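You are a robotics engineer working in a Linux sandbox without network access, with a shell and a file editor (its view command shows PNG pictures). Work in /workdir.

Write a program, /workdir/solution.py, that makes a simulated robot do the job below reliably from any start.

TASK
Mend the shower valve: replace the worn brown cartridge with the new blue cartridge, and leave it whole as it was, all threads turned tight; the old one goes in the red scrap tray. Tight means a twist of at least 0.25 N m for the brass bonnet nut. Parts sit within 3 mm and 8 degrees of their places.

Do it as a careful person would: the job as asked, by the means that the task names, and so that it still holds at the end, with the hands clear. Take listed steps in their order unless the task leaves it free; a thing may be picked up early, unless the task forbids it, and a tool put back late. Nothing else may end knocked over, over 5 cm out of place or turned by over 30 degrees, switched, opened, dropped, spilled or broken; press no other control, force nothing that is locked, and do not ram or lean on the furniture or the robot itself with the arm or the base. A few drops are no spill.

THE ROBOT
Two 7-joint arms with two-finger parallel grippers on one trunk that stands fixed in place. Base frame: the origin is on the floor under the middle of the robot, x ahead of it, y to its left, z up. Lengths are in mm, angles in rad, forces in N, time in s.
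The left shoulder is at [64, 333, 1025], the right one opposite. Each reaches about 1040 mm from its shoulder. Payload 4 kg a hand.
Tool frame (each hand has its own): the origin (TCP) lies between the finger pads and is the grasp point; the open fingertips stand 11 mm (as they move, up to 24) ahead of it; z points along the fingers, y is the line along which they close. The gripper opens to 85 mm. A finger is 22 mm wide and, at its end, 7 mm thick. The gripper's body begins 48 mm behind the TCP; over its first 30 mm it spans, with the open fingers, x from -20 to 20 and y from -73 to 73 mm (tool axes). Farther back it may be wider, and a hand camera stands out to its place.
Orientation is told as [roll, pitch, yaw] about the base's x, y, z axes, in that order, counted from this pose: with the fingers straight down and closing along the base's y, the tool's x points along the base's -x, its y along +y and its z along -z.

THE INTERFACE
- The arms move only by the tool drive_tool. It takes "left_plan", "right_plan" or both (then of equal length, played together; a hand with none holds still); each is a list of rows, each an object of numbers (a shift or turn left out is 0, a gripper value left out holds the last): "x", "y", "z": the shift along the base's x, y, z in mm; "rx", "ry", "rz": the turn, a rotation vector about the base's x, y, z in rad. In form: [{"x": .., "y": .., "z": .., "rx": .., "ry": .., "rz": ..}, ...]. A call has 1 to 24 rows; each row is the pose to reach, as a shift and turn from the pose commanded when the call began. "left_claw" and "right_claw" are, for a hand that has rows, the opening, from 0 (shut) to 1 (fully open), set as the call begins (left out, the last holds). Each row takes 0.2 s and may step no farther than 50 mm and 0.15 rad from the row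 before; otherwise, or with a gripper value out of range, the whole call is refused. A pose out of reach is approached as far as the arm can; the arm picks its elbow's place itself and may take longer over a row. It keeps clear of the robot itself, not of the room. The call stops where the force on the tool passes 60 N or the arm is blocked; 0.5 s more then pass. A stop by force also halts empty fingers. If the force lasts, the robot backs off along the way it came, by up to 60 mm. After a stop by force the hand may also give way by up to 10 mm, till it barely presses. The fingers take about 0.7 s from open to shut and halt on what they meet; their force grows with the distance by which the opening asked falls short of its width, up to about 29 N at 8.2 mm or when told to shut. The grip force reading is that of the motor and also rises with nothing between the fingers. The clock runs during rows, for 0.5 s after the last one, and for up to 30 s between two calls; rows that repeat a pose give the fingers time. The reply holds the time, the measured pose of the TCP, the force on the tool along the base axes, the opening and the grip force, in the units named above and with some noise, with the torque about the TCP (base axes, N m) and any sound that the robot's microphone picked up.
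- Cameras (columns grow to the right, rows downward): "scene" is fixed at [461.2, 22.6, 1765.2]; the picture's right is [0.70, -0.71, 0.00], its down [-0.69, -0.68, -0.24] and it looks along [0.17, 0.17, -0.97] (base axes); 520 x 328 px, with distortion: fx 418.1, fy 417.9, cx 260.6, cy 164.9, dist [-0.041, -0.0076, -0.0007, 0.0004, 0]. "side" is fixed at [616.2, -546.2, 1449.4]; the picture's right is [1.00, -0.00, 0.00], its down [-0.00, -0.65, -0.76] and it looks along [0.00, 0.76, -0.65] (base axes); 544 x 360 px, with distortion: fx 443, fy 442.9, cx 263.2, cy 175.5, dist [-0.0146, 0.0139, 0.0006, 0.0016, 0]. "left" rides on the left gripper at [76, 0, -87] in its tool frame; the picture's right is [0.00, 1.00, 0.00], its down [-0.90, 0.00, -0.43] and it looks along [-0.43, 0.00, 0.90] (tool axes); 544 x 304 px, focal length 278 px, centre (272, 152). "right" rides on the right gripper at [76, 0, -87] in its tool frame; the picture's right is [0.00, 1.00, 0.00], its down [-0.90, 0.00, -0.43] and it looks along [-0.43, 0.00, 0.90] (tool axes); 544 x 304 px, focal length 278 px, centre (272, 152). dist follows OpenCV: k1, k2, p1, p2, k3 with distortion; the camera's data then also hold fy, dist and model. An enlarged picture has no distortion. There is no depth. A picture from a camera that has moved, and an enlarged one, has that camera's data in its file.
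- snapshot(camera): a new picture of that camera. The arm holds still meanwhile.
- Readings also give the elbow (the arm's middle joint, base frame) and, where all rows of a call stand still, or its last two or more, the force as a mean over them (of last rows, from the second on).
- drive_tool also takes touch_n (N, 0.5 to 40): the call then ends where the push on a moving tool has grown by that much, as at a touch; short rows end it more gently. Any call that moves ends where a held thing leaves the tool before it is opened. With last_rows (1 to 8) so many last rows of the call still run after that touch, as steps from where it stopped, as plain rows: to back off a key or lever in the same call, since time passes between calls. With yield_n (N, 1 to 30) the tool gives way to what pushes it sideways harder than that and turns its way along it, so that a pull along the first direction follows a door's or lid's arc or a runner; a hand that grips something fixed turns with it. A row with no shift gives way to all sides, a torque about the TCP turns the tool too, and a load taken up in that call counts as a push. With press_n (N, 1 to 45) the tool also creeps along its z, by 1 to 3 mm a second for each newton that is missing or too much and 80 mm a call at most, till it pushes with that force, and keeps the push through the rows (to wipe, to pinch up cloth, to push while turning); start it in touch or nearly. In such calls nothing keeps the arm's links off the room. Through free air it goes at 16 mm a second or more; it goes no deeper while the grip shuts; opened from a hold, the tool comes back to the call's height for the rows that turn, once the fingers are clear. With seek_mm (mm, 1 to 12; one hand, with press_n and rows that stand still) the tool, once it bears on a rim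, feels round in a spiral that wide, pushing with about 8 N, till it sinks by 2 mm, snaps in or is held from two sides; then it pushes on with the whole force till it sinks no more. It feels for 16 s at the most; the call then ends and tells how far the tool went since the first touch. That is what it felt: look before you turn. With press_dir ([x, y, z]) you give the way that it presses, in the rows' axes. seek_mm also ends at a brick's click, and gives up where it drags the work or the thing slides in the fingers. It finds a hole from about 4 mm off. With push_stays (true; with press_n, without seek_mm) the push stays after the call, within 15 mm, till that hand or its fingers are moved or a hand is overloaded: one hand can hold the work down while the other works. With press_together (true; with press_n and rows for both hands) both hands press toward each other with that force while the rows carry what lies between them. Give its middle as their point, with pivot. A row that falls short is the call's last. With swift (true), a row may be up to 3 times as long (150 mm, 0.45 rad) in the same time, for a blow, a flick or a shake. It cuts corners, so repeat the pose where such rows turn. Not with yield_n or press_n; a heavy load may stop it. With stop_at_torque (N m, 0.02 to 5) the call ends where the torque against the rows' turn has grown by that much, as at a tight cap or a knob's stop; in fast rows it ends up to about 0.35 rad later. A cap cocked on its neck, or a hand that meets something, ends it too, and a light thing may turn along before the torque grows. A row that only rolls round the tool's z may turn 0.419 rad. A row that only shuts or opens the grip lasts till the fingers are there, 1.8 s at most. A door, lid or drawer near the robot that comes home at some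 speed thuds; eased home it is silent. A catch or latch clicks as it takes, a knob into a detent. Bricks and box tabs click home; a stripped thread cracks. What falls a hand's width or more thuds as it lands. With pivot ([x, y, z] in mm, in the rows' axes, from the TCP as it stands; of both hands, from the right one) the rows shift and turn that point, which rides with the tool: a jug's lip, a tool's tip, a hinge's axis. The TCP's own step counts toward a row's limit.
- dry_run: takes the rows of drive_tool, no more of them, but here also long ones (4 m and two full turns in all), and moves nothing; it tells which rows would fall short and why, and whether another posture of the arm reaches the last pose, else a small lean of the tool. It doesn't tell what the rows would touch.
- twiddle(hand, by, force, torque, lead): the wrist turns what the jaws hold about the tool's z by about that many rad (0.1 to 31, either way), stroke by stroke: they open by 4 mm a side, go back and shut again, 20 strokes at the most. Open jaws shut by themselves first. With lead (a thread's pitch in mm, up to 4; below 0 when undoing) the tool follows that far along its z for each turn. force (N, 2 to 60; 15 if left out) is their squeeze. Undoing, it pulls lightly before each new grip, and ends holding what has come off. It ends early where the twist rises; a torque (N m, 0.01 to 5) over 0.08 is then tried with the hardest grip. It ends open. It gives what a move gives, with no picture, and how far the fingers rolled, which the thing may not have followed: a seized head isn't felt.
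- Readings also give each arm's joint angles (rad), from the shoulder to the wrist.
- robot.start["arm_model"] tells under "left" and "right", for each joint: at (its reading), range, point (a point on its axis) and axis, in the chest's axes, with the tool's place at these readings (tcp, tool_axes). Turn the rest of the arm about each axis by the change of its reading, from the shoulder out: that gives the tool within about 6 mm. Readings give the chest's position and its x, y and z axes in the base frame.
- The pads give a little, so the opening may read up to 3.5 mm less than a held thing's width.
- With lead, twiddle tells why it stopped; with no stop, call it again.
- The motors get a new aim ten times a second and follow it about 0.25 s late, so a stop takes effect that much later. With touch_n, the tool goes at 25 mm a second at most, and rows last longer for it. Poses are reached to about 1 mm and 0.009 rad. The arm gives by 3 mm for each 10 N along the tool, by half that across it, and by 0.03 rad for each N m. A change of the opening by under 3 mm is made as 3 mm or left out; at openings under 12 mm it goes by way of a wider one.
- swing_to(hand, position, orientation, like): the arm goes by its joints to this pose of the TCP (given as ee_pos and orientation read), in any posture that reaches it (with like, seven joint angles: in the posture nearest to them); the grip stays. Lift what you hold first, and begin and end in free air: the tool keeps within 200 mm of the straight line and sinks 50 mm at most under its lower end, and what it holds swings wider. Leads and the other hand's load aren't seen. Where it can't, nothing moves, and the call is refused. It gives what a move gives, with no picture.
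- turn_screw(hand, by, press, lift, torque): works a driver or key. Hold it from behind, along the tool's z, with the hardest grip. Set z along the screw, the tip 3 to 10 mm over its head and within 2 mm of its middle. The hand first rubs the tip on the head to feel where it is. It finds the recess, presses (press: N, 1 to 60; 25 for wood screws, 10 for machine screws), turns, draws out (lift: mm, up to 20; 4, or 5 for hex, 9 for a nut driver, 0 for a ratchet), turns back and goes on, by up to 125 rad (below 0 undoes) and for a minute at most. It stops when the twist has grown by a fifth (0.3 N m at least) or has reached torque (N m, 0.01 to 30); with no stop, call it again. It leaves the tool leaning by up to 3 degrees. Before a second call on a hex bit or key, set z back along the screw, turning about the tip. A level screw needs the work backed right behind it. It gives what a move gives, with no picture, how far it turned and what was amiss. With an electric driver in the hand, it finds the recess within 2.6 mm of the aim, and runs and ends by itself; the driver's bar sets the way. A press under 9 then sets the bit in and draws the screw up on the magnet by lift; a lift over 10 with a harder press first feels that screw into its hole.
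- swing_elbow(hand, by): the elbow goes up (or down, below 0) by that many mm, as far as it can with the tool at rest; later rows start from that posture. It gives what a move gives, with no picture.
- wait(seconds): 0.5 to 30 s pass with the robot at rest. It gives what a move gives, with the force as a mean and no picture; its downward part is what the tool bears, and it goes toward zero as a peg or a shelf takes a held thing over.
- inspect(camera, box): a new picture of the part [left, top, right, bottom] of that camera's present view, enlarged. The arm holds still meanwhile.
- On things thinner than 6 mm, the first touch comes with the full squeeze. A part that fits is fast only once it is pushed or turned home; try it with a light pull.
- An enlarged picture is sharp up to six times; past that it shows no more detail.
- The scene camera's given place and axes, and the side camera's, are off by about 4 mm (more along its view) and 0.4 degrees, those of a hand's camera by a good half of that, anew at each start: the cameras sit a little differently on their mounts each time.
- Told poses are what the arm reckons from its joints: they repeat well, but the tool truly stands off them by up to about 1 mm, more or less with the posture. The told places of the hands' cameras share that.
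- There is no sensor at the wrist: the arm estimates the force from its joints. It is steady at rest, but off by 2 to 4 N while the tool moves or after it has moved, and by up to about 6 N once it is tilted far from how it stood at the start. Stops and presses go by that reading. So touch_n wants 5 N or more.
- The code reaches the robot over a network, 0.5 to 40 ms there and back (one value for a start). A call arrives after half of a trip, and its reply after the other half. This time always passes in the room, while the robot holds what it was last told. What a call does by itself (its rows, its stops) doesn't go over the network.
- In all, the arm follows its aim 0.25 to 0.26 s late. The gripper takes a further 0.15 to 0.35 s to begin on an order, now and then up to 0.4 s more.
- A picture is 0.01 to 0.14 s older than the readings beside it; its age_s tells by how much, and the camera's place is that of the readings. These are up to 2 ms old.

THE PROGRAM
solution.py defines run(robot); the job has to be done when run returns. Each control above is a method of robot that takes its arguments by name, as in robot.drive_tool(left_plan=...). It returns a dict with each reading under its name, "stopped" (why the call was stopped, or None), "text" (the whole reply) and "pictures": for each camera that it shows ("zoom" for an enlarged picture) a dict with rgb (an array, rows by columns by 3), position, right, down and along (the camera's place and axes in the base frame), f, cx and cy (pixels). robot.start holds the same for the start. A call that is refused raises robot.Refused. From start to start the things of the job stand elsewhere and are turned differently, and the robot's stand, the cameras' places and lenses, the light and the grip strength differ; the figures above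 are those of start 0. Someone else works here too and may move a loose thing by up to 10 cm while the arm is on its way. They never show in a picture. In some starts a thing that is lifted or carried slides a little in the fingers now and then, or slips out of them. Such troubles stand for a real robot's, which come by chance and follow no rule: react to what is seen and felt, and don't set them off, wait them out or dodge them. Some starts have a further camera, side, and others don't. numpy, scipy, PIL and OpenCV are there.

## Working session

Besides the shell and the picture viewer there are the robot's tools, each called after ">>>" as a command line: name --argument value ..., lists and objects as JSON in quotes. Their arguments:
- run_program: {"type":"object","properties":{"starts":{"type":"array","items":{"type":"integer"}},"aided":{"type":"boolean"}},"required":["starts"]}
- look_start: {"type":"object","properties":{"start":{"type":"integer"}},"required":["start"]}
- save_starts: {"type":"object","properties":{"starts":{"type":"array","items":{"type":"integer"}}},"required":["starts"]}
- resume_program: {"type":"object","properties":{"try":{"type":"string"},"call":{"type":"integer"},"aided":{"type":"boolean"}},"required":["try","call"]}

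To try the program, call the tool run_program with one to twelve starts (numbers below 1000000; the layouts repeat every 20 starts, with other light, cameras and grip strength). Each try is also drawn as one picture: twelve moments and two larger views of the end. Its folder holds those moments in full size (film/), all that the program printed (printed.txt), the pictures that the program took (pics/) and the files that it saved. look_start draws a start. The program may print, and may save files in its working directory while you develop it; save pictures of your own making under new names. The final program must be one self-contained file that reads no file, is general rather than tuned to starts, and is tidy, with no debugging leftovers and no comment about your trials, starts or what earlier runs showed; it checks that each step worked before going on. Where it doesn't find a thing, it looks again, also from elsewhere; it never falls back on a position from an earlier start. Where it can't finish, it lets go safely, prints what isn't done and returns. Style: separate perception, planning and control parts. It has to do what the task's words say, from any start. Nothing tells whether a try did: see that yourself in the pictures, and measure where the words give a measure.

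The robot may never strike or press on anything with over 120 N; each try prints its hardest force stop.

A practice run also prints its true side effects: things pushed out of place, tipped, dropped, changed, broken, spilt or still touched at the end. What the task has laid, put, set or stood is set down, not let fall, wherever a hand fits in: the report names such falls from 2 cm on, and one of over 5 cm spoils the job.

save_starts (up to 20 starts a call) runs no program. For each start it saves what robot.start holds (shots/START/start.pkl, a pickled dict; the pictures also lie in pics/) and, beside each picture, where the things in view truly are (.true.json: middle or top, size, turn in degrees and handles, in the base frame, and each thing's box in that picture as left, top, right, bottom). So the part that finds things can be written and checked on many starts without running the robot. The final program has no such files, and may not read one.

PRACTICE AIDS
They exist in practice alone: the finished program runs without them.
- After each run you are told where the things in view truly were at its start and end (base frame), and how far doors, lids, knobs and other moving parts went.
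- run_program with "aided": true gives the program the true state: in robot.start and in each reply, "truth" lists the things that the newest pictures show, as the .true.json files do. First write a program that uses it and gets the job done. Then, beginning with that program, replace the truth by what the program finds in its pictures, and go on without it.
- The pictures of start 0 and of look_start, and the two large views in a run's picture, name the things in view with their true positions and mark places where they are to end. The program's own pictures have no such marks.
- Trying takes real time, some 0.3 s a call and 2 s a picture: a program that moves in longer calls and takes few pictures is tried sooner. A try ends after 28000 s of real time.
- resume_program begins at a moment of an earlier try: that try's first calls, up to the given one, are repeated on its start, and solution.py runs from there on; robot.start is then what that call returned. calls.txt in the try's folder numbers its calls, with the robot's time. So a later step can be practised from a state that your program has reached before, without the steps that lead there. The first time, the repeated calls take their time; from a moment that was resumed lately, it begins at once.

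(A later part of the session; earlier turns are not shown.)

```bash
cd /workdir && cat src/g_job.py
```

```text
from f_control import *  # dev
# ======================================================================================
# The job
# ======================================================================================

TIGHTENING_TORQUE, LEAST_TORQUE = 0.45, 0.33
ATTEMPTS = 10


class Lookout:
    """Takes the camera to where it sees things, and keeps the bench up to date."""

    def __init__(self, arm, kinematics, parts):
        self.arm, self.kinematics, self.camera = arm, kinematics, Camera(arm)
        self.bench = self.planner = self.views = None
        self.parts = parts

    def travel(self, pose, opening=FULL_OPENING):
        """Moves the empty hand."""
        start = self.arm.pose
        if self.bench is None or self.bench.ground is None:
            poses = list(Planner.line(self.kinematics, start, pose, 35))
        else:
            poses = self.planner.route(start, pose, hand_cloud(FULL_OPENING), margin=25, pace=35)
        self.arm.fly(poses, opening=opening)

    def lean_elbow(self):
        angles = self.arm.read("joint angles")
        eased = None if self.kinematics.is_easy(angles) else self.kinematics.eased(angles)
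        if eased is not None:
            self.arm.swing(eased)

    def overview(self, place):
        views = []
        for pose in survey_poses(place, self.kinematics.shoulder):
            self.travel(pose)
            views.append(self.camera.wide())
            self.lean_elbow()
        return views

    def find_valve(self):
        """Finds the valve, and calibrates the camera on it."""
        in_reach = self.kinematics.shoulder + (480, -170, -215)
        self.arm.follow([pose_of(self.arm.pose[:3, :3], in_reach + (-100, 50, 300))])
        self.arm.follow([turn(Z * self.arm.read("joint angles")[6] * share, self.arm.pose[:3, 3]) @ self.arm.pose
                         for share in (0.5, 1)])
        self.lean_elbow()
        for offset in ((0, 0, 0), (-60, 30, 0), (100, 0, 0), (0, -250, 0)):
            score, place = locate_valve(self.overview(in_reach + offset), in_reach + offset)
            if score > 0.4 and self.measure_valve(place):
                return
        raise Unfinished("the valve was not found")

    def measure_valve(self, place):
        handle, plate, sleeve = outer = self.parts[:3]
        view = self.camera.close(place + handle.seat * Z, 85)
        self.bench = Bench(upright(place, lever_yaw(view, place + handle.seat * Z)), self.parts)
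        self.planner = Planner(self.kinematics, self.bench, self.camera.mount)
        for part in outer:
            part.pose = self.bench.seat_of(part)
        self.survey()
        views = self.views_of(place + 55 * Z, 55, count=5, spread=0.7)
        sizes = [(5, 5, 5, 0.01, 0.01, 0.05), (5, 5, 5, 0, 0, 0), (5, 5, 5, 0, 0, 0)]
        error, poses = calibrate(views, [(part.shape, part.pose, freedom_along(np.eye(4), size))
                                         for part, size in zip(outer, sizes)])
        if min(rate(views, part.shape, pose) for part, pose in zip(outer[:2], poses)) < 0.45:
            self.bench = None
            return False
        self.camera.error = error
        flange = (poses[1][:3, 3] - plate.seat * Z + poses[2][:3, 3] - sleeve.seat * Z) / 2
        self.bench.valve = upright(flange, yaw_of(poses[0]))
        for part in self.parts[:5]:
            part.pose = self.bench.seat_of(part)
        return True

    def survey(self):
        self.views = self.overview(self.bench.valve[:3, 3])
        self.bench.find_tray(self.views)
        self.bench.map_table(self.views)

    def views_of(self, point, radius, count=2, screens=(), **options):
        views = []
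        for pose in self.planner.looks(point, count, self.arm.pose, **options):
            self.travel(pose)
            views.append(self.camera.close(point, radius, screens))
            self.lean_elbow()
        return views

    def is_shown(self, views, part, score, pose):
        """Whether a fit is good. The two cartridges differ by their colour alone."""
        return (score > part.least_score
                and (self.bench.blueness(views, part.shape, pose) > 0.06) == (part.colour == "blue"))

    def examine(self, part, guess):
        """Looks for a part about where it is thought to be. Gives whether it is there."""
        part.pose = guess
        views = self.views_of(part.middle, part.shape.radius + 12, screens=self.bench.things(part))
        score, pose = fit_near(views, part, guess) if views else (0, None)
        part.pose = pose if self.is_shown(views, part, score, pose) else None
        return part.pose is not None

    def find(self, part, earlier_views):
        """Searches the table for a part: in the last survey, then in one from farther back."""
        if not self.follow_leads(part, self.views, earlier_views):
            views = self.overview(self.bench.valve[:3, 3] + 110 * X)
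            self.bench.map_table(self.views + views)
            if not self.follow_leads(part, views, views):
                raise Unfinished(f"the {part.name} was not found")

    def follow_leads(self, part, wide_views, earlier_views):
        for lead in self.bench.leads(part, wide_views, earlier_views):
            views = self.views_of(lead, 80, screens=self.bench.things(part), distance=230, margin=70)
            for fit, place in ((fit_lying, np.r_[lead[:2], self.bench.level]), (fit_tumbled, lead + 15 * Z)):
                score, pose = fit(views, part, place) if views else (0, None)
                if self.is_shown(views, part, score, pose) and self.examine(part, pose):
                    self.bench.map_table(self.views + wide_views)
                    return True
        return False


class Fitter:
    """Moves the parts. While one is in the hand, its pose on the bench is None."""

    def __init__(self, arm, lookout, nut):
        self.arm, self.lookout, self.nut = arm, lookout, nut
        self.camera, self.bench, self.planner = lookout.camera, lookout.bench, lookout.planner
        self.grip = self.held = None
        self.is_tight = True

    # ---- Where parts are to go: for each place, the choices and whether the part is there

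    def on_table(self, part):
        return tilt_of(part.pose) < 0.1 and abs(part.pose[2, 3] - self.bench.level) < 5

    def in_tray(self, part):
        if self.bench.tray is None:
            return False
        points = apply(inverse(self.bench.tray) @ part.pose, part.shape.points)
        return np.all(np.abs(points.mean(0)[:2]) < (48, 38)) and points[:, 2].min() < TRAY_FLOOR + 5

    def on_seat(self, part):
        miss = inverse(self.bench.seat_of(part)) @ part.pose
        return (np.hypot(*miss[:2, 3]) < 2 and abs(miss[2, 3]) < 1.6 and tilt_of(miss) < 0.08
                and (self.is_tight or part is not self.nut)
                and (part.is_round or abs(yaw_of(miss)) < (0.2 if part.is_keyed else 0.11)))

    def park(self, part):
        self.move(part, self.planner.spots, self.on_table)

    def scrap(self, part):
        self.move(part, self.tray_spots, self.in_tray)

    def mount(self, part):
        self.move(part, self.planner.seats, self.on_seat)

    def tray_spots(self, part):
        if self.bench.tray is None:
            raise Mishap("the tray was not seen")
        return self.planner.tray_spots(part)

    def move(self, part, choices_for, is_there):
        """Moves a part till the camera shows it where it is to be."""
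        shunned, earlier_views, troubled = [], None, False
        for _ in range(ATTEMPTS):
            try:
                if troubled:
                    self.free_hand(part)
                    if part.pose is not None:
                        self.lookout.examine(part, part.pose)
                self.lookout.survey()
                if part.pose is None:
                    self.lookout.find(part, earlier_views or self.lookout.views)
                earlier_views, troubled = self.lookout.views, False
                if not is_there(part):
                    self.transfer(part, choices_for, shunned)
                if part.pose is not None and is_there(part):
                    return
            except Mishap as mishap:
                print(f"With the {part.name}: {mishap}.")
                troubled = True
        raise Unfinished(f"the {part.name} could not be brought to its place")

    def transfer(self, part, choices_for, shunned):
        choices = self.take(part, choices_for, shunned)
        if choices is None:
            self.drag(part)
            return
        self.lift(part)
        target = self.planner.placing(part, self.grip._replace(pose=inverse(self.held)), choices)
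        if target is None:
            raise Mishap("it lies too awkwardly in the hand")
        self.carry(part, target)
        if self.bench.is_on_axis(target):
            self.insert(part, target)
            self.release(part)
            part.pose = target
            if part is self.nut:
                self.tighten()
        else:
            self.set_down(part, target)
            part.pose = part.settled(self.release(part))
        self.lookout.examine(part, part.pose)

    def drag(self, part):
        """Draws a part that cannot be gripped into the open, with the fingertips on its top."""
        tool, way = self.planner.drag_for(part) or (None, None)
        if tool is None or self.in_tray(part):
            raise Mishap("the hand finds no way to it")
        self.lookout.travel(shift(15 * Z) @ tool, opening=0)
        if self.lower_to_touch(40):
            rows = [np.r_[share * way, 0, 0, 0] for share in np.linspace(0, 1, 12)]
            self.arm.drive(rows, press_n=7, press_dir=[0, 0, -1])
        self.arm.nudge(50 * Z, pace=10)
        self.lookout.examine(part, shift(0.75 * way) @ part.pose)

    def free_hand(self, part):
        """Lets go safely after a mishap, and notes where the part may be."""
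        if self.held is not None and self.is_holding():
            part.pose = part.settled(self.put_aside(part))
            return
        if self.held is not None:
            pose, self.held = self.arm.pose @ self.held, None
            if self.bench.is_on_axis(pose):
                part.pose = pose_of(pose[:3, :3], self.bench.seat_of(part)[:3, 3])
            else:
                part.pose = shift(-self.gap_below(part, pose) * Z) @ pose
        self.arm.set_opening(min(self.arm.opening + 12, FULL_OPENING))
        self.arm.nudge(-45 * self.arm.pose[:3, 2], touch_n=20)

    def put_aside(self, part):
        """Sets the held part down on the table as it hangs, and gives its pose there."""
        try:
            self.raise_clear(part)
            attitude = pose_of((self.arm.pose @ self.held)[:3, :3])
            target = self.planner.placing(part, self.grip._replace(pose=inverse(self.held)),
                                          self.planner.spots(part, [(attitude, 0)]))
            if target is not None:
                self.carry(part, target)
            self.lower_to_touch(200)
        except Mishap as mishap:
            print(f"With the {part.name}: {mishap}.")
        return self.release(part)

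    # ---- Taking

    def take(self, part, choices_for, shunned):
        """Grips a part, and gives the choices of where to bring it in that grip, or None without one."""
        for _ in range(5):
            choices = choices_for(part)
            grip = self.planner.grip_for(part, choices, shunned) if choices else None
            if grip is None:
                grip, choices = self.planner.detour_for(part, shunned) or (None, None)
            if grip is None:
                return None
            shunned.append(grip)
            self.lookout.travel(part.pose @ grip.pose @ shift(-grip.backoff * Z), grip.opening)
            shunned.pop()
            if self.lies_still(part):
                break
        self.grip = grip
        if part is self.nut and self.bench.is_on_axis(part.pose):
            self.unscrew()
        else:
            shunned.append(grip)
            self.close_on(part)
            shunned.pop()
        return choices

    def close_on(self, part):
        wanted = part.pose @ self.grip.pose
        touched = self.arm.follow([wanted @ shift(-self.grip.backoff * Z), wanted], pace=8, touch_n=10)
        if touched and np.linalg.norm((wanted - self.arm.pose)[:3, 3]) > 3:
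            raise Mishap("the fingers met something on their way")
        if touched:
            self.arm.nudge(1.5 * Z)
        self.arm.set_opening(0)
        if not self.is_holding():
            raise Mishap("the fingers did not close on it as they should")
        miss = inverse(self.arm.pose) @ wanted
        swing = turn_between(np.eye(4), miss) * Y
        self.held, part.pose = shift(miss[:3, 3] * (1, 0, 1)) @ turn(swing) @ inverse(self.grip.pose), None

    def lies_still(self, part):
        """Looks at a part again from over it. Gives whether it is where it was last seen."""
        score, pose = fit_slid(self.camera.close(part.middle, part.shape.radius + 15, self.bench.things(part)), part)
        if score < part.least_score - 0.05:
            part.pose = None
            raise Mishap("it is no longer where it was")
        moved = np.abs(apply(pose, part.shape.points) - apply(part.pose, part.shape.points)).max()
        part.pose = pose
        return moved < 2.5

    def is_holding(self):
        return -5.5 < self.arm.opening - self.grip.width < 3.5

    def check_hold(self, part):
        """Measures how the part lies in the hand."""
        if not self.is_holding():
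            raise Slip("it is no longer between the fingers")
        view = self.camera.close(apply(self.arm.pose @ self.held, part.shape.middle), part.shape.radius + 8)
        score, held = fit_held(view, part, self.camera.tool_of(view), self.held, self.grip.reach)
        if score < part.least_score - 0.1:
            raise Mishap("the camera does not show how it lies in the hand")
        self.held = held

    # ---- Carrying

    def gap_below(self, part, pose):
        return self.bench.clearance(self.bench.heights(), part.solid, [pose])[0]

    def raise_clear(self, part):
        """Draws the held part straight up till it is clear of all under it. Gives whether it had to."""
        missing = 14 - self.gap_below(part, self.arm.pose @ self.held)
        if missing > 4 and self.arm.nudge(missing * Z):
            raise Mishap("it does not come free")
        return missing > 4

    def lift(self, part):
        while self.raise_clear(part):
            self.check_hold(part)

    def carry(self, part, target):
        """Brings the held part to just over where it is to go."""
        above = shift((14 - min(self.gap_below(part, target), 0)) * Z) @ target
        cloud = np.concatenate([hand_cloud(self.grip.width), apply(self.held, part.solid)])
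        self.arm.fly(self.planner.route(self.arm.pose, above @ inverse(self.held), cloud, 14, 20, low=True), 20)
        self.check_hold(part)

    # ---- Setting down and fitting

    def foot(self):
        return (self.arm.pose @ self.held)[:3, 3]

    def lower_to_touch(self, depth, force=6):
        """Lowers the hand by so much at most, slowly at the end. Gives whether it touched."""
        touched = depth > 14 and self.arm.nudge((12 - depth) * Z, touch_n=force)
        return bool(touched or self.arm.nudge(-min(depth, 12) * Z, pace=2, touch_n=force))

    def set_down(self, part, target):
        if self.bench.tray is not None and np.hypot(*(target - self.bench.tray)[:2, 3]) < 60:
            before = self.bench.tray
            if self.bench.find_tray([self.camera.wide()]) and np.hypot(*(before - self.bench.tray)[:2, 3]) > 12:
                target = shift((self.bench.tray - before)[:3, 3]) @ target
                self.carry(part, target)
        self.arm.follow([shift(10 * Z) @ target @ inverse(self.held)], pace=8, touch_n=8)
        if not self.lower_to_touch(24) or self.foot()[2] - target[2, 3] > 12:
            raise Mishap("it did not come to rest where it should")

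    def insert(self, part, target):
        home = target[2, 3] + (THREAD_LENGTH if part is self.nut else 0)
        for _ in range(3):
            self.line_up(part, target)
            if self.slide_home(part, home):
                return
            self.lift(part)
        raise Mishap("it does not go onto the valve")

    def line_up(self, part, target):
        """Brings the part's foot over the valve's axis. The arm heeds small shifts best while it moves."""
        self.arm.follow([shift((self.foot()[2] - target[2, 3]) * Z) @ target @ inverse(self.held)])
        for gap in (10, 8, 6, 4.5, 3, 2):
            miss = np.r_[target[:2, 3], self.bench.valve[2, 3] + part.entry + gap] - self.foot()
            if self.arm.nudge(miss, touch_n=8):
                return

    def slide_home(self, part, home):
        """Lowers the part to its seat, feeling for the way where it sticks. Gives whether it got there."""
        def is_home():
            self.lower_to_touch(self.foot()[2] - home + 5)
            is_inside = self.foot()[2] < self.bench.valve[2, 3] + part.entry - 3
            if part.push and is_inside:
                self.arm.nudge((home - self.foot()[2] - 25) * Z, pace=3, touch_n=part.push)
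            return self.foot()[2] < home + 4

        if is_home():
            return True
        self.arm.nudge(2 * Z)
        self.arm.drive([np.zeros(6)] * 4, press_n=12, press_dir=[0, 0, -1], seek_mm=3)
        for swing in (0, 0.07, -0.14, 0.21, -0.28):
            if swing:
                self.arm.nudge(3 * Z)
                self.arm.follow([turn(Z * swing, self.foot()) @ self.arm.pose], stop_at_torque=0.2)
            if is_home():
                return True
        return False

    def release(self, part):
        """Opens the hand and backs off, out of the way of a part that is to tip over. Gives the pose
        in which the part was left."""
        pose, self.held = self.arm.pose @ self.held, None
        room = part.shape.radius * 1.5 * (1 < tilt_of(pose) < part.righting_tilt)
        self.arm.set_opening(self.grip.opening)
        self.arm.nudge(-(self.grip.backoff + room) * self.arm.pose[:3, 2], pace=10)
        return pose

    # ---- The bonnet nut

    def around_nut(self):
        """Brings the open fingers round the nut, with the wrist in the middle of its range."""
        height = self.nut.seat + THREAD_LENGTH + 5 + fingertips_ahead(self.grip.width)
        poses = [self.bench.valve @ upright(height * Z, yaw) @ DOWN for yaw in round_about(12)]
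        pose = min(poses, key=lambda option: abs(self.lookout.kinematics.twist(option)))
        if self.arm.pose[2, 3] > pose[2, 3] + 15:
            self.lookout.travel(shift(35 * Z) @ pose, self.grip.opening)
        if self.arm.follow([pose], pace=8, opening=self.grip.opening, touch_n=10):
            raise Mishap("the fingers met something on their way")
        return pose

    def unscrew(self):
        """Undoes the nut by half turns, with a light pull after each, and ends holding it."""
        middle, self.is_tight = self.around_nut(), False
        for stroke in range(24):
            if stroke == 12:
                self.arm.follow([middle])
                self.arm.call("twiddle", hand=self.arm.hand, by=-3, lead=-THREAD_PITCH, force=60)
            start = turn(-Z * np.pi / 2, middle[:3, 3]) @ middle
            self.arm.follow([middle, start], opening=self.grip.opening)
            self.arm.set_opening(0)
            if not self.is_holding():
                raise Mishap("the fingers did not close on it as they should")
            height = self.arm.pose[2, 3]
            self.arm.roll(np.pi, rise=THREAD_PITCH / 2 + 1.5, stop_at_torque=1.5)
            self.arm.nudge(4 * Z, pace=2)
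            if self.arm.pose[2, 3] - height > 4.5:
                loose = self.bench.seat_of(self.nut) @ shift(THREAD_LENGTH * Z)
                self.held, self.nut.pose = inverse(middle) @ loose, None
                return
            self.arm.nudge(-5.5 * Z)
            self.arm.set_opening(self.grip.opening)
        raise Unfinished("the bonnet nut does not come off")

    def tighten(self):
        """Screws the nut down till the twist has risen to the tightening torque."""
        for _ in range(8):
            self.around_nut()
            stopped = self.arm.call("twiddle", hand=self.arm.hand, by=8, lead=THREAD_PITCH, force=30,
                                    torque=TIGHTENING_TORQUE)
            slipping = re.search(r"at about ([\d.]+) N m", stopped or "")
            if stopped and "rose to the torque" in stopped or slipping and float(slipping[1]) > LEAST_TORQUE:
                self.is_tight = True
                self.arm.set_opening(self.grip.opening)
                self.arm.nudge(40 * Z, pace=10)
                return
        raise Mishap("it does not turn tight")


def run(robot):
    arm, idle_arm = Arm(robot, "left"), Arm(robot, "right")
    kinematics = Kinematics(robot.start["arm_model"]["left"], np.array(robot.start["chest position"]))
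    handle, plate, sleeve, nut, old, new = parts = make_parts()
    lookout = Lookout(arm, kinematics, parts)
    tasks = [(f"take off the {part.name}", Fitter.park, part) for part in (handle, plate, sleeve, nut)]
    tasks += [("put the old cartridge in the tray", Fitter.scrap, old)]
    tasks += [(f"fit the {part.name}", Fitter.mount, part) for part in (new, nut, sleeve, plate, handle)]
    fitter = None
    try:
        idle_arm.follow([pose_of(idle_arm.pose[:3, :3], kinematics.shoulder * (1, -1, 1) + (240, -70, 125))])
        lookout.find_valve()
        lookout.survey()
        lookout.find(new, lookout.views)
        fitter = Fitter(arm, lookout, nut)
        while tasks:
            _, action, part = tasks[0]
            action(fitter, part)
            tasks.pop(0)
        print("The valve is mended.")
    except (Mishap, Unfinished, robot.Refused) as trouble:
        print(f"Stopped: {trouble}. Not done: {'; '.join(task[0] for task in tasks)}.")
        if fitter is not None:
            with contextlib.suppress(Mishap, robot.Refused):
                fitter.free_hand(tasks[0][2])
```

```bash
cd /workdir && cat src/e_plan.py
```

```text
from d_bench import *  # dev
# ======================================================================================
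# Planning: postures, grips, places and routes
# ======================================================================================

DOWN = pose_of(np.diag([1.0, -1, -1]))  # the fingers down, the camera on the side away from the robot

# The pose is the tool's in the part's frame. The pads bear so far (reach) ahead of the TCP, and
# backoff is the way to just clear of the part.
Grip = namedtuple("Grip", "pose width opening reach backoff cost")


class Kinematics:
    """The left arm's geometry, with its elbow leant inwards, away from what stands beside the robot."""

    SWIVEL = 0.6
    EASY_POSTURE = np.array([0.8, 0.8, 0.8, 1.5, -0.6, 1.2, 0])

    def __init__(self, model, chest):
        self.angles, self.axes = np.array(model["at"]), unit(np.array(model["axis"]))
        self.points = np.array(model["point"]) + chest
        self.tool = pose_of(np.array(model["tool_axes"]).T, np.array(model["tcp"]) + chest)
        self.shoulder = self.points[1]
        corners = [*self.points[[1, 3, 5]], self.tool[:3, 3]]
        self.upper_arm, self.forearm, self.hand = np.linalg.norm(np.diff(corners, axis=0), axis=1)

    def elbow_axes(self, wrist):
        """The way from the shoulder to the wrist, and upwards and inwards square to it."""
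        outwards = unit(wrist - self.shoulder)
        inwards = unit(np.cross(outwards, Z))
        return outwards, np.cross(inwards, outwards), inwards

    def posture(self, tools):
        """For tool poses: the elbow's and the wrist's place, and the angles of the wrist's joints."""
        pointing = tools[..., :3, 2]
        wrist = tools[..., :3, 3] - self.hand * pointing
        outwards, upwards, inwards = self.elbow_axes(wrist)
        span = np.linalg.norm(wrist - self.shoulder, axis=-1, keepdims=True)
        along = (span ** 2 + self.upper_arm ** 2 - self.forearm ** 2) / (2 * span)
        aside = np.sqrt(np.maximum(self.upper_arm ** 2 - along ** 2, 1))
        upper_arm = along * outwards + aside * (np.cos(self.SWIVEL) * upwards + np.sin(self.SWIVEL) * inwards)
        forearm = unit(wrist - self.shoulder - upper_arm)
        hinge = unit(np.cross(forearm, pointing))
        return (self.shoulder + upper_arm, wrist, angle_about(forearm, unit(np.cross(upper_arm, forearm)), hinge),
                angle_between(forearm, pointing), angle_about(pointing, -hinge, tools[..., :3, 1]))

    def twist(self, tools):
        return self.posture(tools)[-1]

    def strain(self, tools):
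        """How awkward each tool pose is, also a little higher up; infinite where it is out of reach."""
        strains = []
        for raised in (tools, shift(40 * Z) @ tools):
            elbow, wrist, roll, bend, twist = self.posture(raised)
            slack = self.upper_arm + self.forearm - np.linalg.norm(wrist - self.shoulder, axis=-1)
            lean = angle_between(raised[..., :3, 2], -Z)
            possible = ((slack > 12) & (slack < 460) & (wrist[..., 0] > self.shoulder[0] + 100) & (lean < 1.3)
                        & (np.abs(roll) < 2.4) & (bend > 0.35) & (bend < 1.92) & (np.abs(twist) < 2.55))
            strain = (1.2 * lean + 0.06 * twist ** 2 + (np.maximum(50 - slack, 0) / 30) ** 2
                      + 4 * np.maximum(bend - 1.7, 0) + np.maximum(self.shoulder[0] - elbow[..., 0], 0) / 50)
            strains.append(np.where(possible, strain, np.inf))
        return np.maximum(*strains)

    def forward(self, angles):
        """The tool's pose, the joints' points and the Jacobian (m and rad) at these joint angles."""
        moved, points, axes = np.eye(4), [], []
        for point, axis, change in zip(self.points, self.axes, angles - self.angles):
            points.append(apply(moved, point))
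            axes.append(moved[:3, :3] @ axis)
            moved = moved @ turn(axis * change, point)
        tool = moved @ self.tool
        return tool, points, np.hstack([np.cross(axes, tool[:3, 3] - points) / 1000, axes]).T

    def swivel(self, angles):
        points = self.forward(angles)[1]
        _, upwards, inwards = self.elbow_axes(points[5])
        return np.arctan2((points[3] - self.shoulder) @ inwards, (points[3] - self.shoulder) @ upwards)

    def is_easy(self, angles):
        return angles[1] > 0.15 and -0.22 < self.swivel(angles) - self.SWIVEL < 0.35

    def eased(self, angles):
        """Joint angles for the same tool pose with the elbow leant inwards, or None."""
        wanted = self.forward(angles)[0]
        angles = np.r_[self.EASY_POSTURE[:6], self.twist(wanted)]
        for _ in range(80):
            tool, _, jacobian = self.forward(angles)
            slopes = [(self.swivel(angles + 1e-4 * axis) - self.swivel(angles)) / 1e-4 for axis in np.eye(7)]
            miss = np.r_[(wanted - tool)[:3, 3] / 1000, turn_between(tool, wanted), self.SWIVEL - self.swivel(angles)]
            if np.abs(miss).max() < 1e-3:
                return angles
            step = np.linalg.lstsq(np.vstack([jacobian, slopes]), miss, rcond=None)[0]
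            angles = angles + step / max(np.abs(step).max() / 0.1, 1)
        return None


@functools.lru_cache(maxsize=None)
def grips_of(part):
    """All grips in which the hand touches the part with both pads, and with them alone."""
    grips = []
    for hold in part.holds:
        width = round(hold.width)
        pads = [grid(steps(10, 2), [side * (width / 2 - hold.bite)], fingertips_ahead(width) - np.arange(1, 30, 2))
                for side in (1, -1)]
        for axis, pitch, depth in itertools.product(hold.axes, round_about(24), hold.depths):
            pointing = apply(turn(axis * pitch), -Z if abs(axis[2]) < 0.5 else Y)
            tips, reach = hold.centre + pointing * depth, fingertips_ahead(width) - depth
            pose = pose_of(np.column_stack([np.cross(axis, pointing), axis, pointing]), hold.centre - pointing * reach)
            if any((part.shape.distance(apply(pose, pad)) < 0).sum() < 8 for pad in pads):
                continue
            backoff = ((tips - part.shape.points) @ pointing).max() + 12
            for opening, cost in ((min(width + 22, FULL_OPENING), 0), (width + 8, 0.8)):
                moments = [(width + 3, 0, 0.3), (opening, 0, 2), (opening, backoff / 2, 2)]
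                if all(part.shape.distance(apply(pose @ shift(-back * Z), finger_shape(gap).cloud)).min() > least
                       for gap, back, least in moments):
                    cost += hold.cost + 0.05 * (hold.depths[0] - depth)
                    grips.append(Grip(pose, width, opening, reach, backoff, cost))
    return grips


def survey_poses(valve_place, shoulder):
    """Two tool poses from which the camera sees all the table round the valve. The nearer the
    valve, the more the camera looks back at it, which keeps the arm from folding up."""
    poses = []
    for offset, pitch in (((-30, -70, -VALVE_HEIGHT), 0.45), ((-105, 100, -VALVE_HEIGHT), 0.2)):
        aim = valve_place + offset
        pitch = min(pitch, 0.2 + (aim[0] - shoulder[0] - 335) / 660)
        poses.append(shift(aim) @ turn(-Y * pitch) @ DOWN @ shift((140, 0, -362)))
    return poses


class Planner:
    """Choices are lists of (pose, cost)."""

    def __init__(self, kinematics, bench, mount):
        self.kinematics, self.bench, self.mount = kinematics, bench, mount

    def room_to_wall(self, tools):
        """How much nearer the wrist may come to the wall on the left."""
        return self.bench.wall - 60 - (tools[..., 1, 3] - self.kinematics.hand * tools[..., 1, 2])

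    def strain(self, tools):
        return np.where(self.room_to_wall(tools) > 0, self.kinematics.strain(tools), np.inf)

    def costs(self, part, grips, poses):
        """For each grip and each pose of the part: how hard it is to hold it there."""
        tools = np.array(poses)[None] @ np.array([grip.pose for grip in grips])[:, None]
        costs, heights = self.strain(tools), self.bench.heights(part)
        for width, opening in {(grip.width, grip.opening) for grip in grips}:
            chosen = np.isfinite(costs) & np.array([grip[1:3] == (width, opening) for grip in grips])[:, None]
            if chosen.any():
                shut = finger_shape(width).cloud
                cloud = np.concatenate([shut[np.abs(shut[:, 1]) > width / 2 + 3], hand_cloud(opening)])
                gaps = self.bench.clearance(heights, cloud, tools[chosen])
                costs[chosen] += np.where(gaps > 1, 0.2 * np.maximum(3 - gaps, 0), np.inf)
        return costs

    def takings(self, part, shunned):
        """The grips of a part and their costs where it lies; those that failed before cost more."""
        grips = grips_of(part)
        extra = [grip.cost + sum(np.allclose(grip.pose[:3, :3], other.pose[:3, :3]) for other in shunned)
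                 for grip in grips]
        return grips, self.costs(part, grips, [part.pose])[:, 0] + extra

    def grip_for(self, part, choices, shunned):
        """The best grip to bring a part straight to one of the choices, or None."""
        grips, taking = self.takings(part, shunned)
        order = np.argsort(taking)[:100]
        poses, extra = zip(*choices)
        totals = taking[order] + (self.costs(part, [grips[index] for index in order], poses) + extra).min(1)
        return grips[order[totals.argmin()]] if np.isfinite(totals.min()) else None

    def detour_for(self, part, shunned):
        """A grip and choices on the table that bring a part nearer to standing upright, or None."""
        attitudes = [(attitude, 0) for attitude in part.attitudes]
        attitudes += [(leaning, 0.5 + tilt_of(leaning)) for leaning in part.leanings]
        choices = self.spots(part, attitudes, count=3, room=50)
        if not choices:
            return None
        poses, extra = (np.array(column) for column in zip(*choices))
        grips, taking = self.takings(part, shunned)
        holding = self.costs(part, grips, poses)
        regrips = holding + np.array([grip.cost for grip in grips])[:, None] + 4
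        rest = np.where(tilt_of(poses) < part.righting_tilt, extra, np.inf)
        for _ in range(2):
            rest = np.minimum(rest, extra + (regrips + (holding + rest).min(1, keepdims=True)).min(0))
        totals = taking + (holding + rest).min(1)
        return (grips[totals.argmin()], list(zip(poses, rest))) if np.isfinite(totals.min()) else None

    def drag_for(self, part):
        """For a part that cannot be gripped where it lies: the tool pose with the shut fingers on
        its top, and the shift that draws it into the open; or None."""
        heights, points = self.bench.heights(part, widen=0), apply(part.pose, part.shape.cloud)
        shifts = [apply(turn(Z * bearing), 45 * X) for bearing in round_about(16)]
        early = self.bench.clearance(heights, points, [shift(0.4 * way) for way in shifts])
        late = self.bench.clearance(self.bench.heights(part, widen=15), points, [shift(way) for way in shifts])
        crowding = ndimage.gaussian_filter(np.minimum(heights - self.bench.level, 40) + 40 * ~self.bench.table, 10)
        top = np.r_[part.middle[:2], points[:, 2].max()]
        leans = [np.eye(4)] + [turn(unit(way) * lean) for way in shifts[::2] for lean in (0.3, 0.6)]
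        tools = np.array([shift(top) @ lean @ turn(Z * yaw) @ DOWN @ shift(-fingertips_ahead(0) * Z)
                          for lean in leans for yaw in round_about(8)])
        options = []
        for way, hindrance in zip(shifts, np.maximum(-early, 0) + 0.2 * np.maximum(-late, 0)):
            costs = hindrance / 4 + crowding[self.bench.cells(top + way)] / 3
            for poses in (tools, shift(way) @ tools):
                costs += np.where(self.bench.clearance(heights, hand_cloud(0), poses) > 0,
                                  self.strain(poses), np.inf)
            options.append((costs.min(), tools[costs.argmin()], way))
        cost, tool, way = min(options, key=lambda option: option[0])
        return (tool, way) if np.isfinite(cost) else None

    def placing(self, part, grip, choices):
        """The best of the choices for a part that is in this grip, or None."""
        if not choices:
            return None
        poses, extra = zip(*choices)
        totals = self.costs(part, [grip], poses)[0] + extra
        return poses[totals.argmin()] if np.isfinite(totals.min()) else None

    def seats(self, part):
        yaws = round_about(12) if part.is_round else [0]
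        return [(self.bench.seat_of(part) @ turn(Z * yaw), 0.8 * (yaw != 0)) for yaw in yaws]

    def tray_spots(self, part):
        attitudes = [(np.eye(4), 0)] + [(attitude, 1) for attitude in part.attitudes[1:]]
        spots = [(attitude, cost + np.hypot(x, y) / 40, apply(self.bench.tray, (x, y, TRAY_FLOOR)))
                 for attitude, cost in attitudes for x, y in grid(steps(24, 24), steps(16, 16))
                 if not cost or x == y == 0]
        return [(part.laid(turn(Z * yaw) @ attitude, place), cost)
                for attitude, cost, place in spots for yaw in round_about(12)]

    def parking_costs(self, part, room):
        """For each cell: how bad it is to stand a part there. It wants to be near the valve, with
        room for the fingers, away from edge and wall, and out of the way of larger parts to come.
        Its way there should not lead to the front, where it would roll off the table if it fell."""
        bench = self.bench
        free = bench.table & (bench.heights(part) < bench.level + 1)
        for other in bench.parts:
            if other.shape.radius > part.shape.radius and other.pose is not None and bench.is_on_axis(other.pose):
                place = bench.places.reshape(-1, 2)[self.parking_costs(other, room).argmin()]
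                free &= np.linalg.norm(bench.places - place, axis=2) > other.shape.radius
        to_things, to_edge = (ndimage.distance_transform_edt(mask) * bench.CELL - part.shape.radius
                              for mask in (free, bench.table))
        to_valve = np.linalg.norm(bench.places - bench.valve[:2, 3], axis=2)
        to_front, to_wall = bench.places[..., 0] - bench.front, bench.wall - bench.places[..., 1]
        tools = np.tile(DOWN, (*free.shape, 1, 1))
        tools[..., :3, 3] = bench.points(bench.level + 40)
        return (to_valve / 150 + np.maximum(to_valve - 270, 0) / 20 + np.maximum(room - to_things, 0) / 15
                + np.maximum(50 - to_edge, 0) / 40 + np.maximum(135 - to_wall, 0) / 25
                + np.maximum(200 - to_front, 0) / 45 + np.where(to_things > 6, self.strain(tools), np.inf))

    def spots(self, part, attitudes=((np.eye(4), 0),), count=3, room=35):
        """Free places on the table, for a part in one of these attitudes (each with its cost)."""
        costs = self.parking_costs(part, room)
        choices, least = [], costs.min()
        for _ in range(count):
            cell = np.unravel_index(costs.argmin(), costs.shape)
            if np.isfinite(costs[cell]):
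                place = np.r_[self.bench.places[cell], self.bench.level]
                choices += [(part.laid(turn(Z * yaw) @ attitude, place), costs[cell] - least + cost)
                            for attitude, cost in attitudes for yaw in round_about(12)]
                costs[np.linalg.norm(self.bench.places - place[:2], axis=2) < 70] = np.inf
        return choices

    def looks(self, point, count, start, distance=180, margin=25, spread=0.5):
        """Tool poses that show a point to the camera from sides that differ by about the spread."""
        sideways = unit(np.cross(point - self.kinematics.shoulder, Z))
        options = list(itertools.product((0, 0.25, 0.5, 0.75), round_about(12), (0, 35, 70, 120)))
        tools = np.array([shift(point) @ turn(sideways * lean) @ turn(Z * yaw) @ DOWN
                          @ shift(-apply(self.mount, (distance + further) * Z)) for lean, yaw, further in options])
        gaps = self.bench.clearance(self.bench.heights(widen=12), hand_cloud(FULL_OPENING), tools)
        costs = np.where(gaps > margin, 0.5 * self.strain(tools) + np.array(options)[:, 2] / 100, np.inf)
        sights, twists = unit((tools @ self.mount)[:, :3, 3] - point), self.kinematics.twist(tools)
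        chosen, novelty, twist = [], np.full(len(tools), spread), self.kinematics.twist(start)
        while len(chosen) < count and np.isfinite(costs.min()):
            best = np.argmin(costs + 0.1 * np.abs(twists - twist) - 3 * novelty)
            chosen.append(tools[best])
            novelty, twist = np.minimum(novelty, angle_between(sights, sights[best])), twists[best]
        return chosen[:1] + sorted(chosen[1:], key=self.kinematics.twist)

    def route(self, start, end, cloud, margin, pace, low=False):
        """Poses from start to end that keep a cloud in the tool frame over all between the walls.
        A low route is no higher than it has to be, so that nothing can fall far."""
        poses = self.line(self.kinematics, start, end, pace)
        poses[:, 1, 3] += np.minimum(self.room_to_wall(poses), 0)
        heights = self.bench.heights(widen=15)
        heights[heights > self.bench.level + Bench.WALL - 1] = self.bench.level
        needed = ndimage.maximum_filter1d(poses[:, 2, 3] + margin - self.bench.clearance(heights, cloud, poses), 3)
        needed = np.minimum(np.maximum.accumulate(needed), np.maximum.accumulate(needed[::-1])[::-1])
        poses[:, 2, 3] = needed if low else np.maximum(poses[:, 2, 3], needed)
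        return [*poses, end]

    @staticmethod
    def line(kinematics, start, end, pace):
        """Poses on the straight line, which turn the wrist the way that keeps it within its range."""
        twists = kinematics.twist(np.array([start, end]))
        plain = [pose @ turn(-Z * twist) for pose, twist in zip((start, end), twists)]
        angle = np.linalg.norm(turn_between(*plain)) + np.ptp(twists)
        count = 2 + int(max(np.linalg.norm((end - start)[:3, 3]) / pace, angle / 0.13))
        return np.array([between(*plain, share) @ turn(Z * np.interp(share, (0, 1), twists))
                         for share in np.linspace(0, 1, count)])
```

```bash
cd /workdir && cat src/f_control.py src/b_parts.py
```

```text
from e_plan import *  # dev
# ======================================================================================
# Control: the arm and its camera
# ======================================================================================


class Mishap(Exception):
    """A step went wrong, and may be tried again."""


class Slip(Mishap):
    """The part left the fingers."""


class Unfinished(Exception):
    """The job cannot go on."""


class Arm:
    ROWS_PER_CALL = 20

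    def __init__(self, robot, hand):
        self.robot, self.hand, self.reply = robot, hand, robot.start
        self.bias = np.zeros(3)

    def read(self, name):
        return np.array(self.reply[f"{self.hand}_{name}"], float)

    @property
    def reading(self):
        axes = Rotation.from_euler("xyz", self.read("orientation")).as_matrix() @ np.diag([-1, 1, -1])
        return pose_of(axes, self.read("ee_pos"))

    @property
    def pose(self):
        return shift(self.bias) @ self.reading

    @property
    def opening(self):
        return float(self.read("grip_width"))

    def call(self, control, **arguments):
        """Runs a control and gives why it stopped, if it did."""
        self.reply = getattr(self.robot, control)(**arguments)
        stopped = self.reply["stopped"]
        if stopped and "left the tool" in stopped:
            raise Slip("the part slipped out of the fingers")
        return stopped

    def drive(self, rows, opening=None, **options):
        """Rows are shifts and turns, six numbers each, from the pose last commanded."""
        options[f"{self.hand}_plan"] = [dict(zip(("x", "y", "z", "rx", "ry", "rz"), map(float, row))) for row in rows]
        if opening is not None:
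            options[f"{self.hand}_claw"] = opening / FULL_OPENING
        return self.call("drive_tool", **options)

    def follow(self, poses, pace=40, **options):
        """Goes through the poses at so many mm a row at most, and comes to rest."""
        path = [self.pose]
        for pose in poses:
            last = path[-1]
            length = max(np.linalg.norm((pose - last)[:3, 3]) / pace, np.linalg.norm(turn_between(last, pose)) / 0.125)
            count = int(np.ceil(length - 0.05))
            path += [between(last, pose, (index + 1) / count) for index in range(count)]
        path = path[1:] + [poses[-1]]
        for first in range(0, len(path), self.ROWS_PER_CALL):
            base = self.pose
            if first and not self.is_at(path[first - 1]):
                return "it fell short"
            rows = [np.r_[(pose - base)[:3, 3], turn_between(base, pose)] for pose in path[first:][:self.ROWS_PER_CALL]]
            stopped = self.drive(rows, **options)
            if stopped:
                return stopped
        return None

    def is_at(self, pose):
        return np.linalg.norm((pose - self.pose)[:3, 3]) < 8 and np.linalg.norm(turn_between(pose, self.pose)) < 0.04

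    def fly(self, poses, pace=40, **options):
        """Follows poses through free air."""
        stopped = self.follow(poses, pace, **options)
        if stopped or not self.is_at(poses[-1]):
            raise Mishap(f"the hand did not get through ({stopped or 'it fell short'})")

    def nudge(self, vector, pace=5, **options):
        """Shifts the commanded pose, so that a load on the tool stays as it is."""
        return self.follow([shift(vector) @ self.pose], pace, **options)

    def roll(self, angle, rise=0.0, **options):
        """Turns the tool, pointing down, about the vertical."""
        shares = np.linspace(0, 1, 2 + int(abs(angle) / 0.3))[1:]
        return self.drive([np.r_[share * rise * Z, share * angle * Z] for share in shares], **options)

    def set_opening(self, opening):
        self.drive([np.zeros(6)], opening)

    def swing(self, like):
        """Takes the posture nearest to these joint angles, for the same tool pose."""
        try:
            self.call("swing_to", hand=self.hand, position=self.read("ee_pos").tolist(),
                      orientation=self.read("orientation").tolist(), like=like.tolist())
        except self.robot.Refused:
            print("The arm keeps its posture.")


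class Camera:
    """The camera on an arm's hand."""

    def __init__(self, arm):
        self.arm, self.first = arm, arm.robot.start["pictures"][arm.hand]
        self.mount, self.error, self.records = None, np.eye(4), []
        self.register(self.first)

    def register(self, picture):
        """Fits the told mount, and the bias of the arm's readings, to all pictures so far."""
        self.records.append((self.arm.reading, camera_pose(picture)))
        tools, eyes = map(np.array, zip(*self.records))
        rows = [np.hstack([tool[:3, :3], np.eye(3)]) for tool in tools] + [0.2 * np.eye(6)[3:]]
        place, self.arm.bias = np.split(
            np.linalg.lstsq(np.vstack(rows), np.r_[(eyes - tools)[:, :3, 3].ravel(), 0, 0, 0], rcond=None)[0], 2)
        axes = Rotation.from_matrix(tools[:, :3, :3].transpose(0, 2, 1) @ eyes[:, :3, :3]).mean()
        self.mount = pose_of(axes.as_matrix(), place)

    def tool_of(self, view):
        return view.told @ inverse(self.mount)

    def view_of(self, picture, screens):
        self.register(picture)
        view = View(picture, self.error, screens)
        view.screens.append((finger_shape(round(self.arm.opening) + 1), self.tool_of(view)))
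        return view

    def wide(self, screens=()):
        return self.view_of(self.arm.robot.snapshot(camera=self.arm.hand)["pictures"][self.arm.hand], screens)

    def close(self, point, radius, screens=()):
        """An enlarged view of what lies within a radius of a point."""
        local = apply(inverse(self.arm.pose @ self.mount @ self.error), point)
        size, scale = np.array(self.first["rgb"].shape[1::-1]), self.first["f"] / max(local[2], 30)
        half = size / 2 * np.clip(2 * radius * scale / size[1], 1 / 6, 1)
        centre = np.clip((self.first["cx"], self.first["cy"]) + local[:2] * scale, half, size - half)
        box = np.r_[centre - half, centre + half].astype(int).tolist()
        return self.view_of(self.arm.robot.inspect(camera=self.arm.hand, box=box)["pictures"]["zoom"], screens)
from a_geometry import *  # dev
# ======================================================================================
# The parts and the hand. A part's frame lies in the middle of its foot, x towards lever or key.
# ======================================================================================

HANDLE_SHAPE = Shape(
    [(0, 0, 0), (16, 0, 1), (15.6, 27.9, 1), (13.9, 30, 1), (0, 30, 0)],
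    boxes=[(15, 74, -6.3, 6.3, 18.5, 25.8)],
    marks=[((0, 5.2, 30.1), 3.1), ((0, -5.2, 30.1), 3.1)])
PLATE_SHAPE = Shape([(25.3, 0, 1), (65, 0, 1), (65, 2.5, 1), (28, 7, 0), (28, 19.7, 1), (25.3, 19.7, 1)],
                    spacing=3)
SLEEVE_SHAPE = Shape([(22, 0, 1), (28.9, 0, 1), (28.9, 4.2, 1), (24.7, 4.2, 0), (24.7, 41, 1), (23.4, 44.7, 1),
                      (20, 46, 0), (9.3, 46, 1), (9.3, 41.3, 1), (22, 41.3, 0)])
NUT_SHAPE = Shape([(17, 0, 1), (20.8, 0, 1), (20.8, 27, 1), (19.8, 28, 1), (9.3, 28, 1), (9.3, 24.3, 1),
                   (17, 24.3, 0)])
CARTRIDGE_OUTLINE = [(0, 0, 0), (12.1, 0, 1), (12.1, 48, 1), (8.5, 48, 0), (8.5, 57.7, 1), (0, 57.7, 0)]
STEM_BOX, KEY_BOX = (-4.3, 4.3, -4.3, 4.3, 57.7, 86), (11.5, 15.6, -3, 3, 26, 46)
KEY_SHAPE = Shape(boxes=[KEY_BOX], spacing=0.7)
OLD_SHAPE = Shape(CARTRIDGE_OUTLINE, [STEM_BOX, KEY_BOX], spacing=1.5)
NEW_SHAPE = Shape(CARTRIDGE_OUTLINE, [STEM_BOX, KEY_BOX], spacing=1.5,
                  marks=[((0, 0, height), 12.3) for height in (6.7, 8.5, 17.7, 19.5)])
BODY_SHAPE = Shape([(0, -20, 0), (29, -20, 0), (29, 0.2, 1), (16.4, 0.2, 0), (16.4, 16.8, 1), (15, 17.3, 1),
                    (12.6, 17.3, 1), (12.6, -16, 0), (0, -16, 0)])
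STAND_SHAPE = Shape(boxes=[(-71, 71, -88, 88, -70, -40), (-13, 13, -111, 111, -70, -62), (-11, 11, -87, 87, -40, -7),
                           (-57, 40, -11, 11, -40, -7)], spacing=3)
TRAY_SHAPE = Shape(boxes=[(-60, 60, -50, 50, 0, 4), (-62, -56, -52, 52, 0, 28), (56, 62, -52, 52, 0, 28),
                          (-62, 62, -52, -46, 0, 28), (-62, 62, 46, 52, 0, 28)], spacing=3)
WRIST_SHAPE = Shape(boxes=[(-36, 36, -36, 36, -145, -85), (-52, -30, -15, 15, -118, -82), (30, 96, -15, 15, -125, -83),
                           (-42, 70, -44, 44, -165, -130), (-43, 43, -43, 43, -350, -165)], spacing=12)

VALVE_HEIGHT = 70  # of the flange, where the valve's frame lies, above the table
TRAY_FLOOR = 4
THREAD_PITCH, THREAD_LENGTH = 1.5, 6.4
FULL_OPENING = 85

# A way to hold a part: round this centre, closing along one of these axes, the fingertips past
# the centre by one of these depths. Each pad has to meet the part within the bite.
Hold = namedtuple("Hold", "centre axes width depths cost bite", defaults=[1.5])


def across(count):
    return [turn(Z * angle)[:3, 1] for angle in round_about(count)]


class Part:
    """A loose part. Seat and entry are heights of its foot in the valve's frame: when it is home,
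    and where it first meets what guides it there. Attitudes are the ways in which it may lie on
    the table, upright first; from the leanings it settles upright when it is let go."""

    def __init__(self, name, shape, colour, seat, entry, holds, attitudes, leanings=(), is_round=False, push=0,
                 least_score=0.5):
        self.name, self.shape, self.colour, self.seat, self.entry = name, shape, colour, seat, entry
        self.holds, self.attitudes, self.leanings = holds, [np.eye(4), *attitudes], leanings
        self.is_round, self.is_keyed = is_round, shape in (OLD_SHAPE, NEW_SHAPE)
        self.push, self.least_score = push, least_score
        self.righting_tilt = max(map(tilt_of, leanings), default=0.2) + 0.1
        self.pose = None

    @property
    def middle(self):
        return apply(self.pose, self.shape.middle)

    def solid(self):
        """Points of the part with its hollows filled."""
        return np.concatenate([self.shape.cloud[::5] * (share, share, 1) for share in np.linspace(0, 1, 6)])

    def laid(self, attitude, place):
        """Its pose, so turned, with its middle over this place and its lowest point at that height."""
        lowest = apply(attitude, self.shape.points)[:, 2].min()
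        return shift(place - np.r_[apply(attitude, self.shape.middle)[:2], lowest]) @ attitude

    def settled(self, pose):
        """The pose that it takes when let go: upright, unless it leans too far."""
        points = apply(pose, self.shape.points)
        righting = turn(unit(np.cross(pose[:3, 2], Z)) * tilt_of(pose), points[points[:, 2].argmin()])
        return righting @ pose if tilt_of(pose) < self.righting_tilt else pose


def make_handle():
    holds = [Hold((0, 0, 15), [Y, -Y], 32, (11, 6), 0), Hold((0, 0, 15), across(12), 32, (11, 6), 0.6),
             Hold((0, 0, 15), [Z, -Z], 30, (8, 3), 1)]
    holds += [Hold((x, 0, 22.2), [side, -side], width, (10, 3, -2, -8), 1 + x / 60)
              for x in (32, 48, 62) for side, width in ((Y, 12.6), (Z, 7.3))]
    attitudes = [turn(X * np.pi)] + [turn(Y * 0.13) @ turn(X * side * np.pi / 2) for side in (1, -1)]
    leanings = [turn(apply(turn(Z * bearing), -Y) * tilt)
                for bearing, tilt in ((0, 0.55), (0, 0.85), (0.8, 0.6), (-0.8, 0.6), (1.57, 0.45), (-1.57, 0.45))]
    return Part("handle", HANDLE_SHAPE, "pale", 47.7, 70, holds, attitudes, leanings)


def make_plate():
    """Face down, it can be held only with one finger in its hole and one on its rim."""
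    holds = [Hold((0, 0, 15), across(12), 56, (5.5, 3), 0)]
    holds += [Hold(41.5 * axis + 1.2 * Z, [axis, -axis], 45, (10,), 3, bite=5) for axis in across(12)]
    leanings = [turn(Y * tilt) for tilt in (0.4, 1.1, 1.3)]
    return Part("trim plate", PLATE_SHAPE, "pale", 4, 46, holds, [turn(Y * np.pi)], leanings, is_round=True)


def make_parts():
    """From the outside in, and the new cartridge last."""
    on_side = turn(Y * np.pi / 2)
    cup = dict(attitudes=[turn(Y * np.pi), on_side], leanings=[turn(Y * 0.4)], is_round=True)
    sleeve_holds = [Hold((0, 0, 26), across(12), 49.4, (12, 6, 1), 0), Hold((0, 0, 2), across(12), 57.8, (10, 5), 1.5),
                    Hold((0, 0, 23), [Z, -Z], 46, (3, -8), 1.5)]
    nut_holds = [Hold((0, 0, 15), across(12), 41.6, (10, 5, 1), 0), Hold((0, 0, 14), [Z, -Z], 28, (3, -8), 1.5)]
    cartridge = dict(seat=-16, entry=17.3, holds=[Hold((0, 0, 70), across(4), 8.6, (10, 7, 4), 0)],
                     attitudes=[on_side @ turn(Z * spin) for spin in (np.pi / 2, np.pi, -np.pi / 2)])
    cartridge["holds"] += [Hold((0, 0, height), across(24), 24.2, (8, 3), 2) for height in (13, 34)]
    return [make_handle(), make_plate(),
            Part("sleeve", SLEEVE_SHAPE, "pale", 0, 36, sleeve_holds, **cup),
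            Part("bonnet nut", NUT_SHAPE, "brass", 8, 17.5, nut_holds, **cup),
            Part("old cartridge", OLD_SHAPE, "pale", least_score=0.38, **cartridge),
            Part("new cartridge", NEW_SHAPE, "blue", least_score=0.45, push=40, **cartridge)]


def fingertips_ahead(opening):
    return 24.3 - 13.3 * (opening / FULL_OPENING) ** 2


@functools.lru_cache(maxsize=None)
def finger_shape(opening):
    """Both fingers with their links, in the tool frame."""
    tip, half = fingertips_ahead(opening), opening / 2
    finger = [(11.5, half, half + 9, tip - 8, tip), (11.5, half, half + 16, tip - 38, tip - 8),
              (18, half, half + 33, tip - 62, tip - 35), (20, 0, 53 + half / 2, -105, -48)]
    boxes = [(-x, x, *sorted((side * y0, side * y1)), z0, z1) for x, y0, y1, z0, z1 in finger for side in (1, -1)]
    return Shape(boxes=boxes, spacing=6)


@functools.lru_cache(maxsize=None)
def hand_cloud(opening):
    return np.concatenate([finger_shape(opening).cloud, WRIST_SHAPE.cloud])
```

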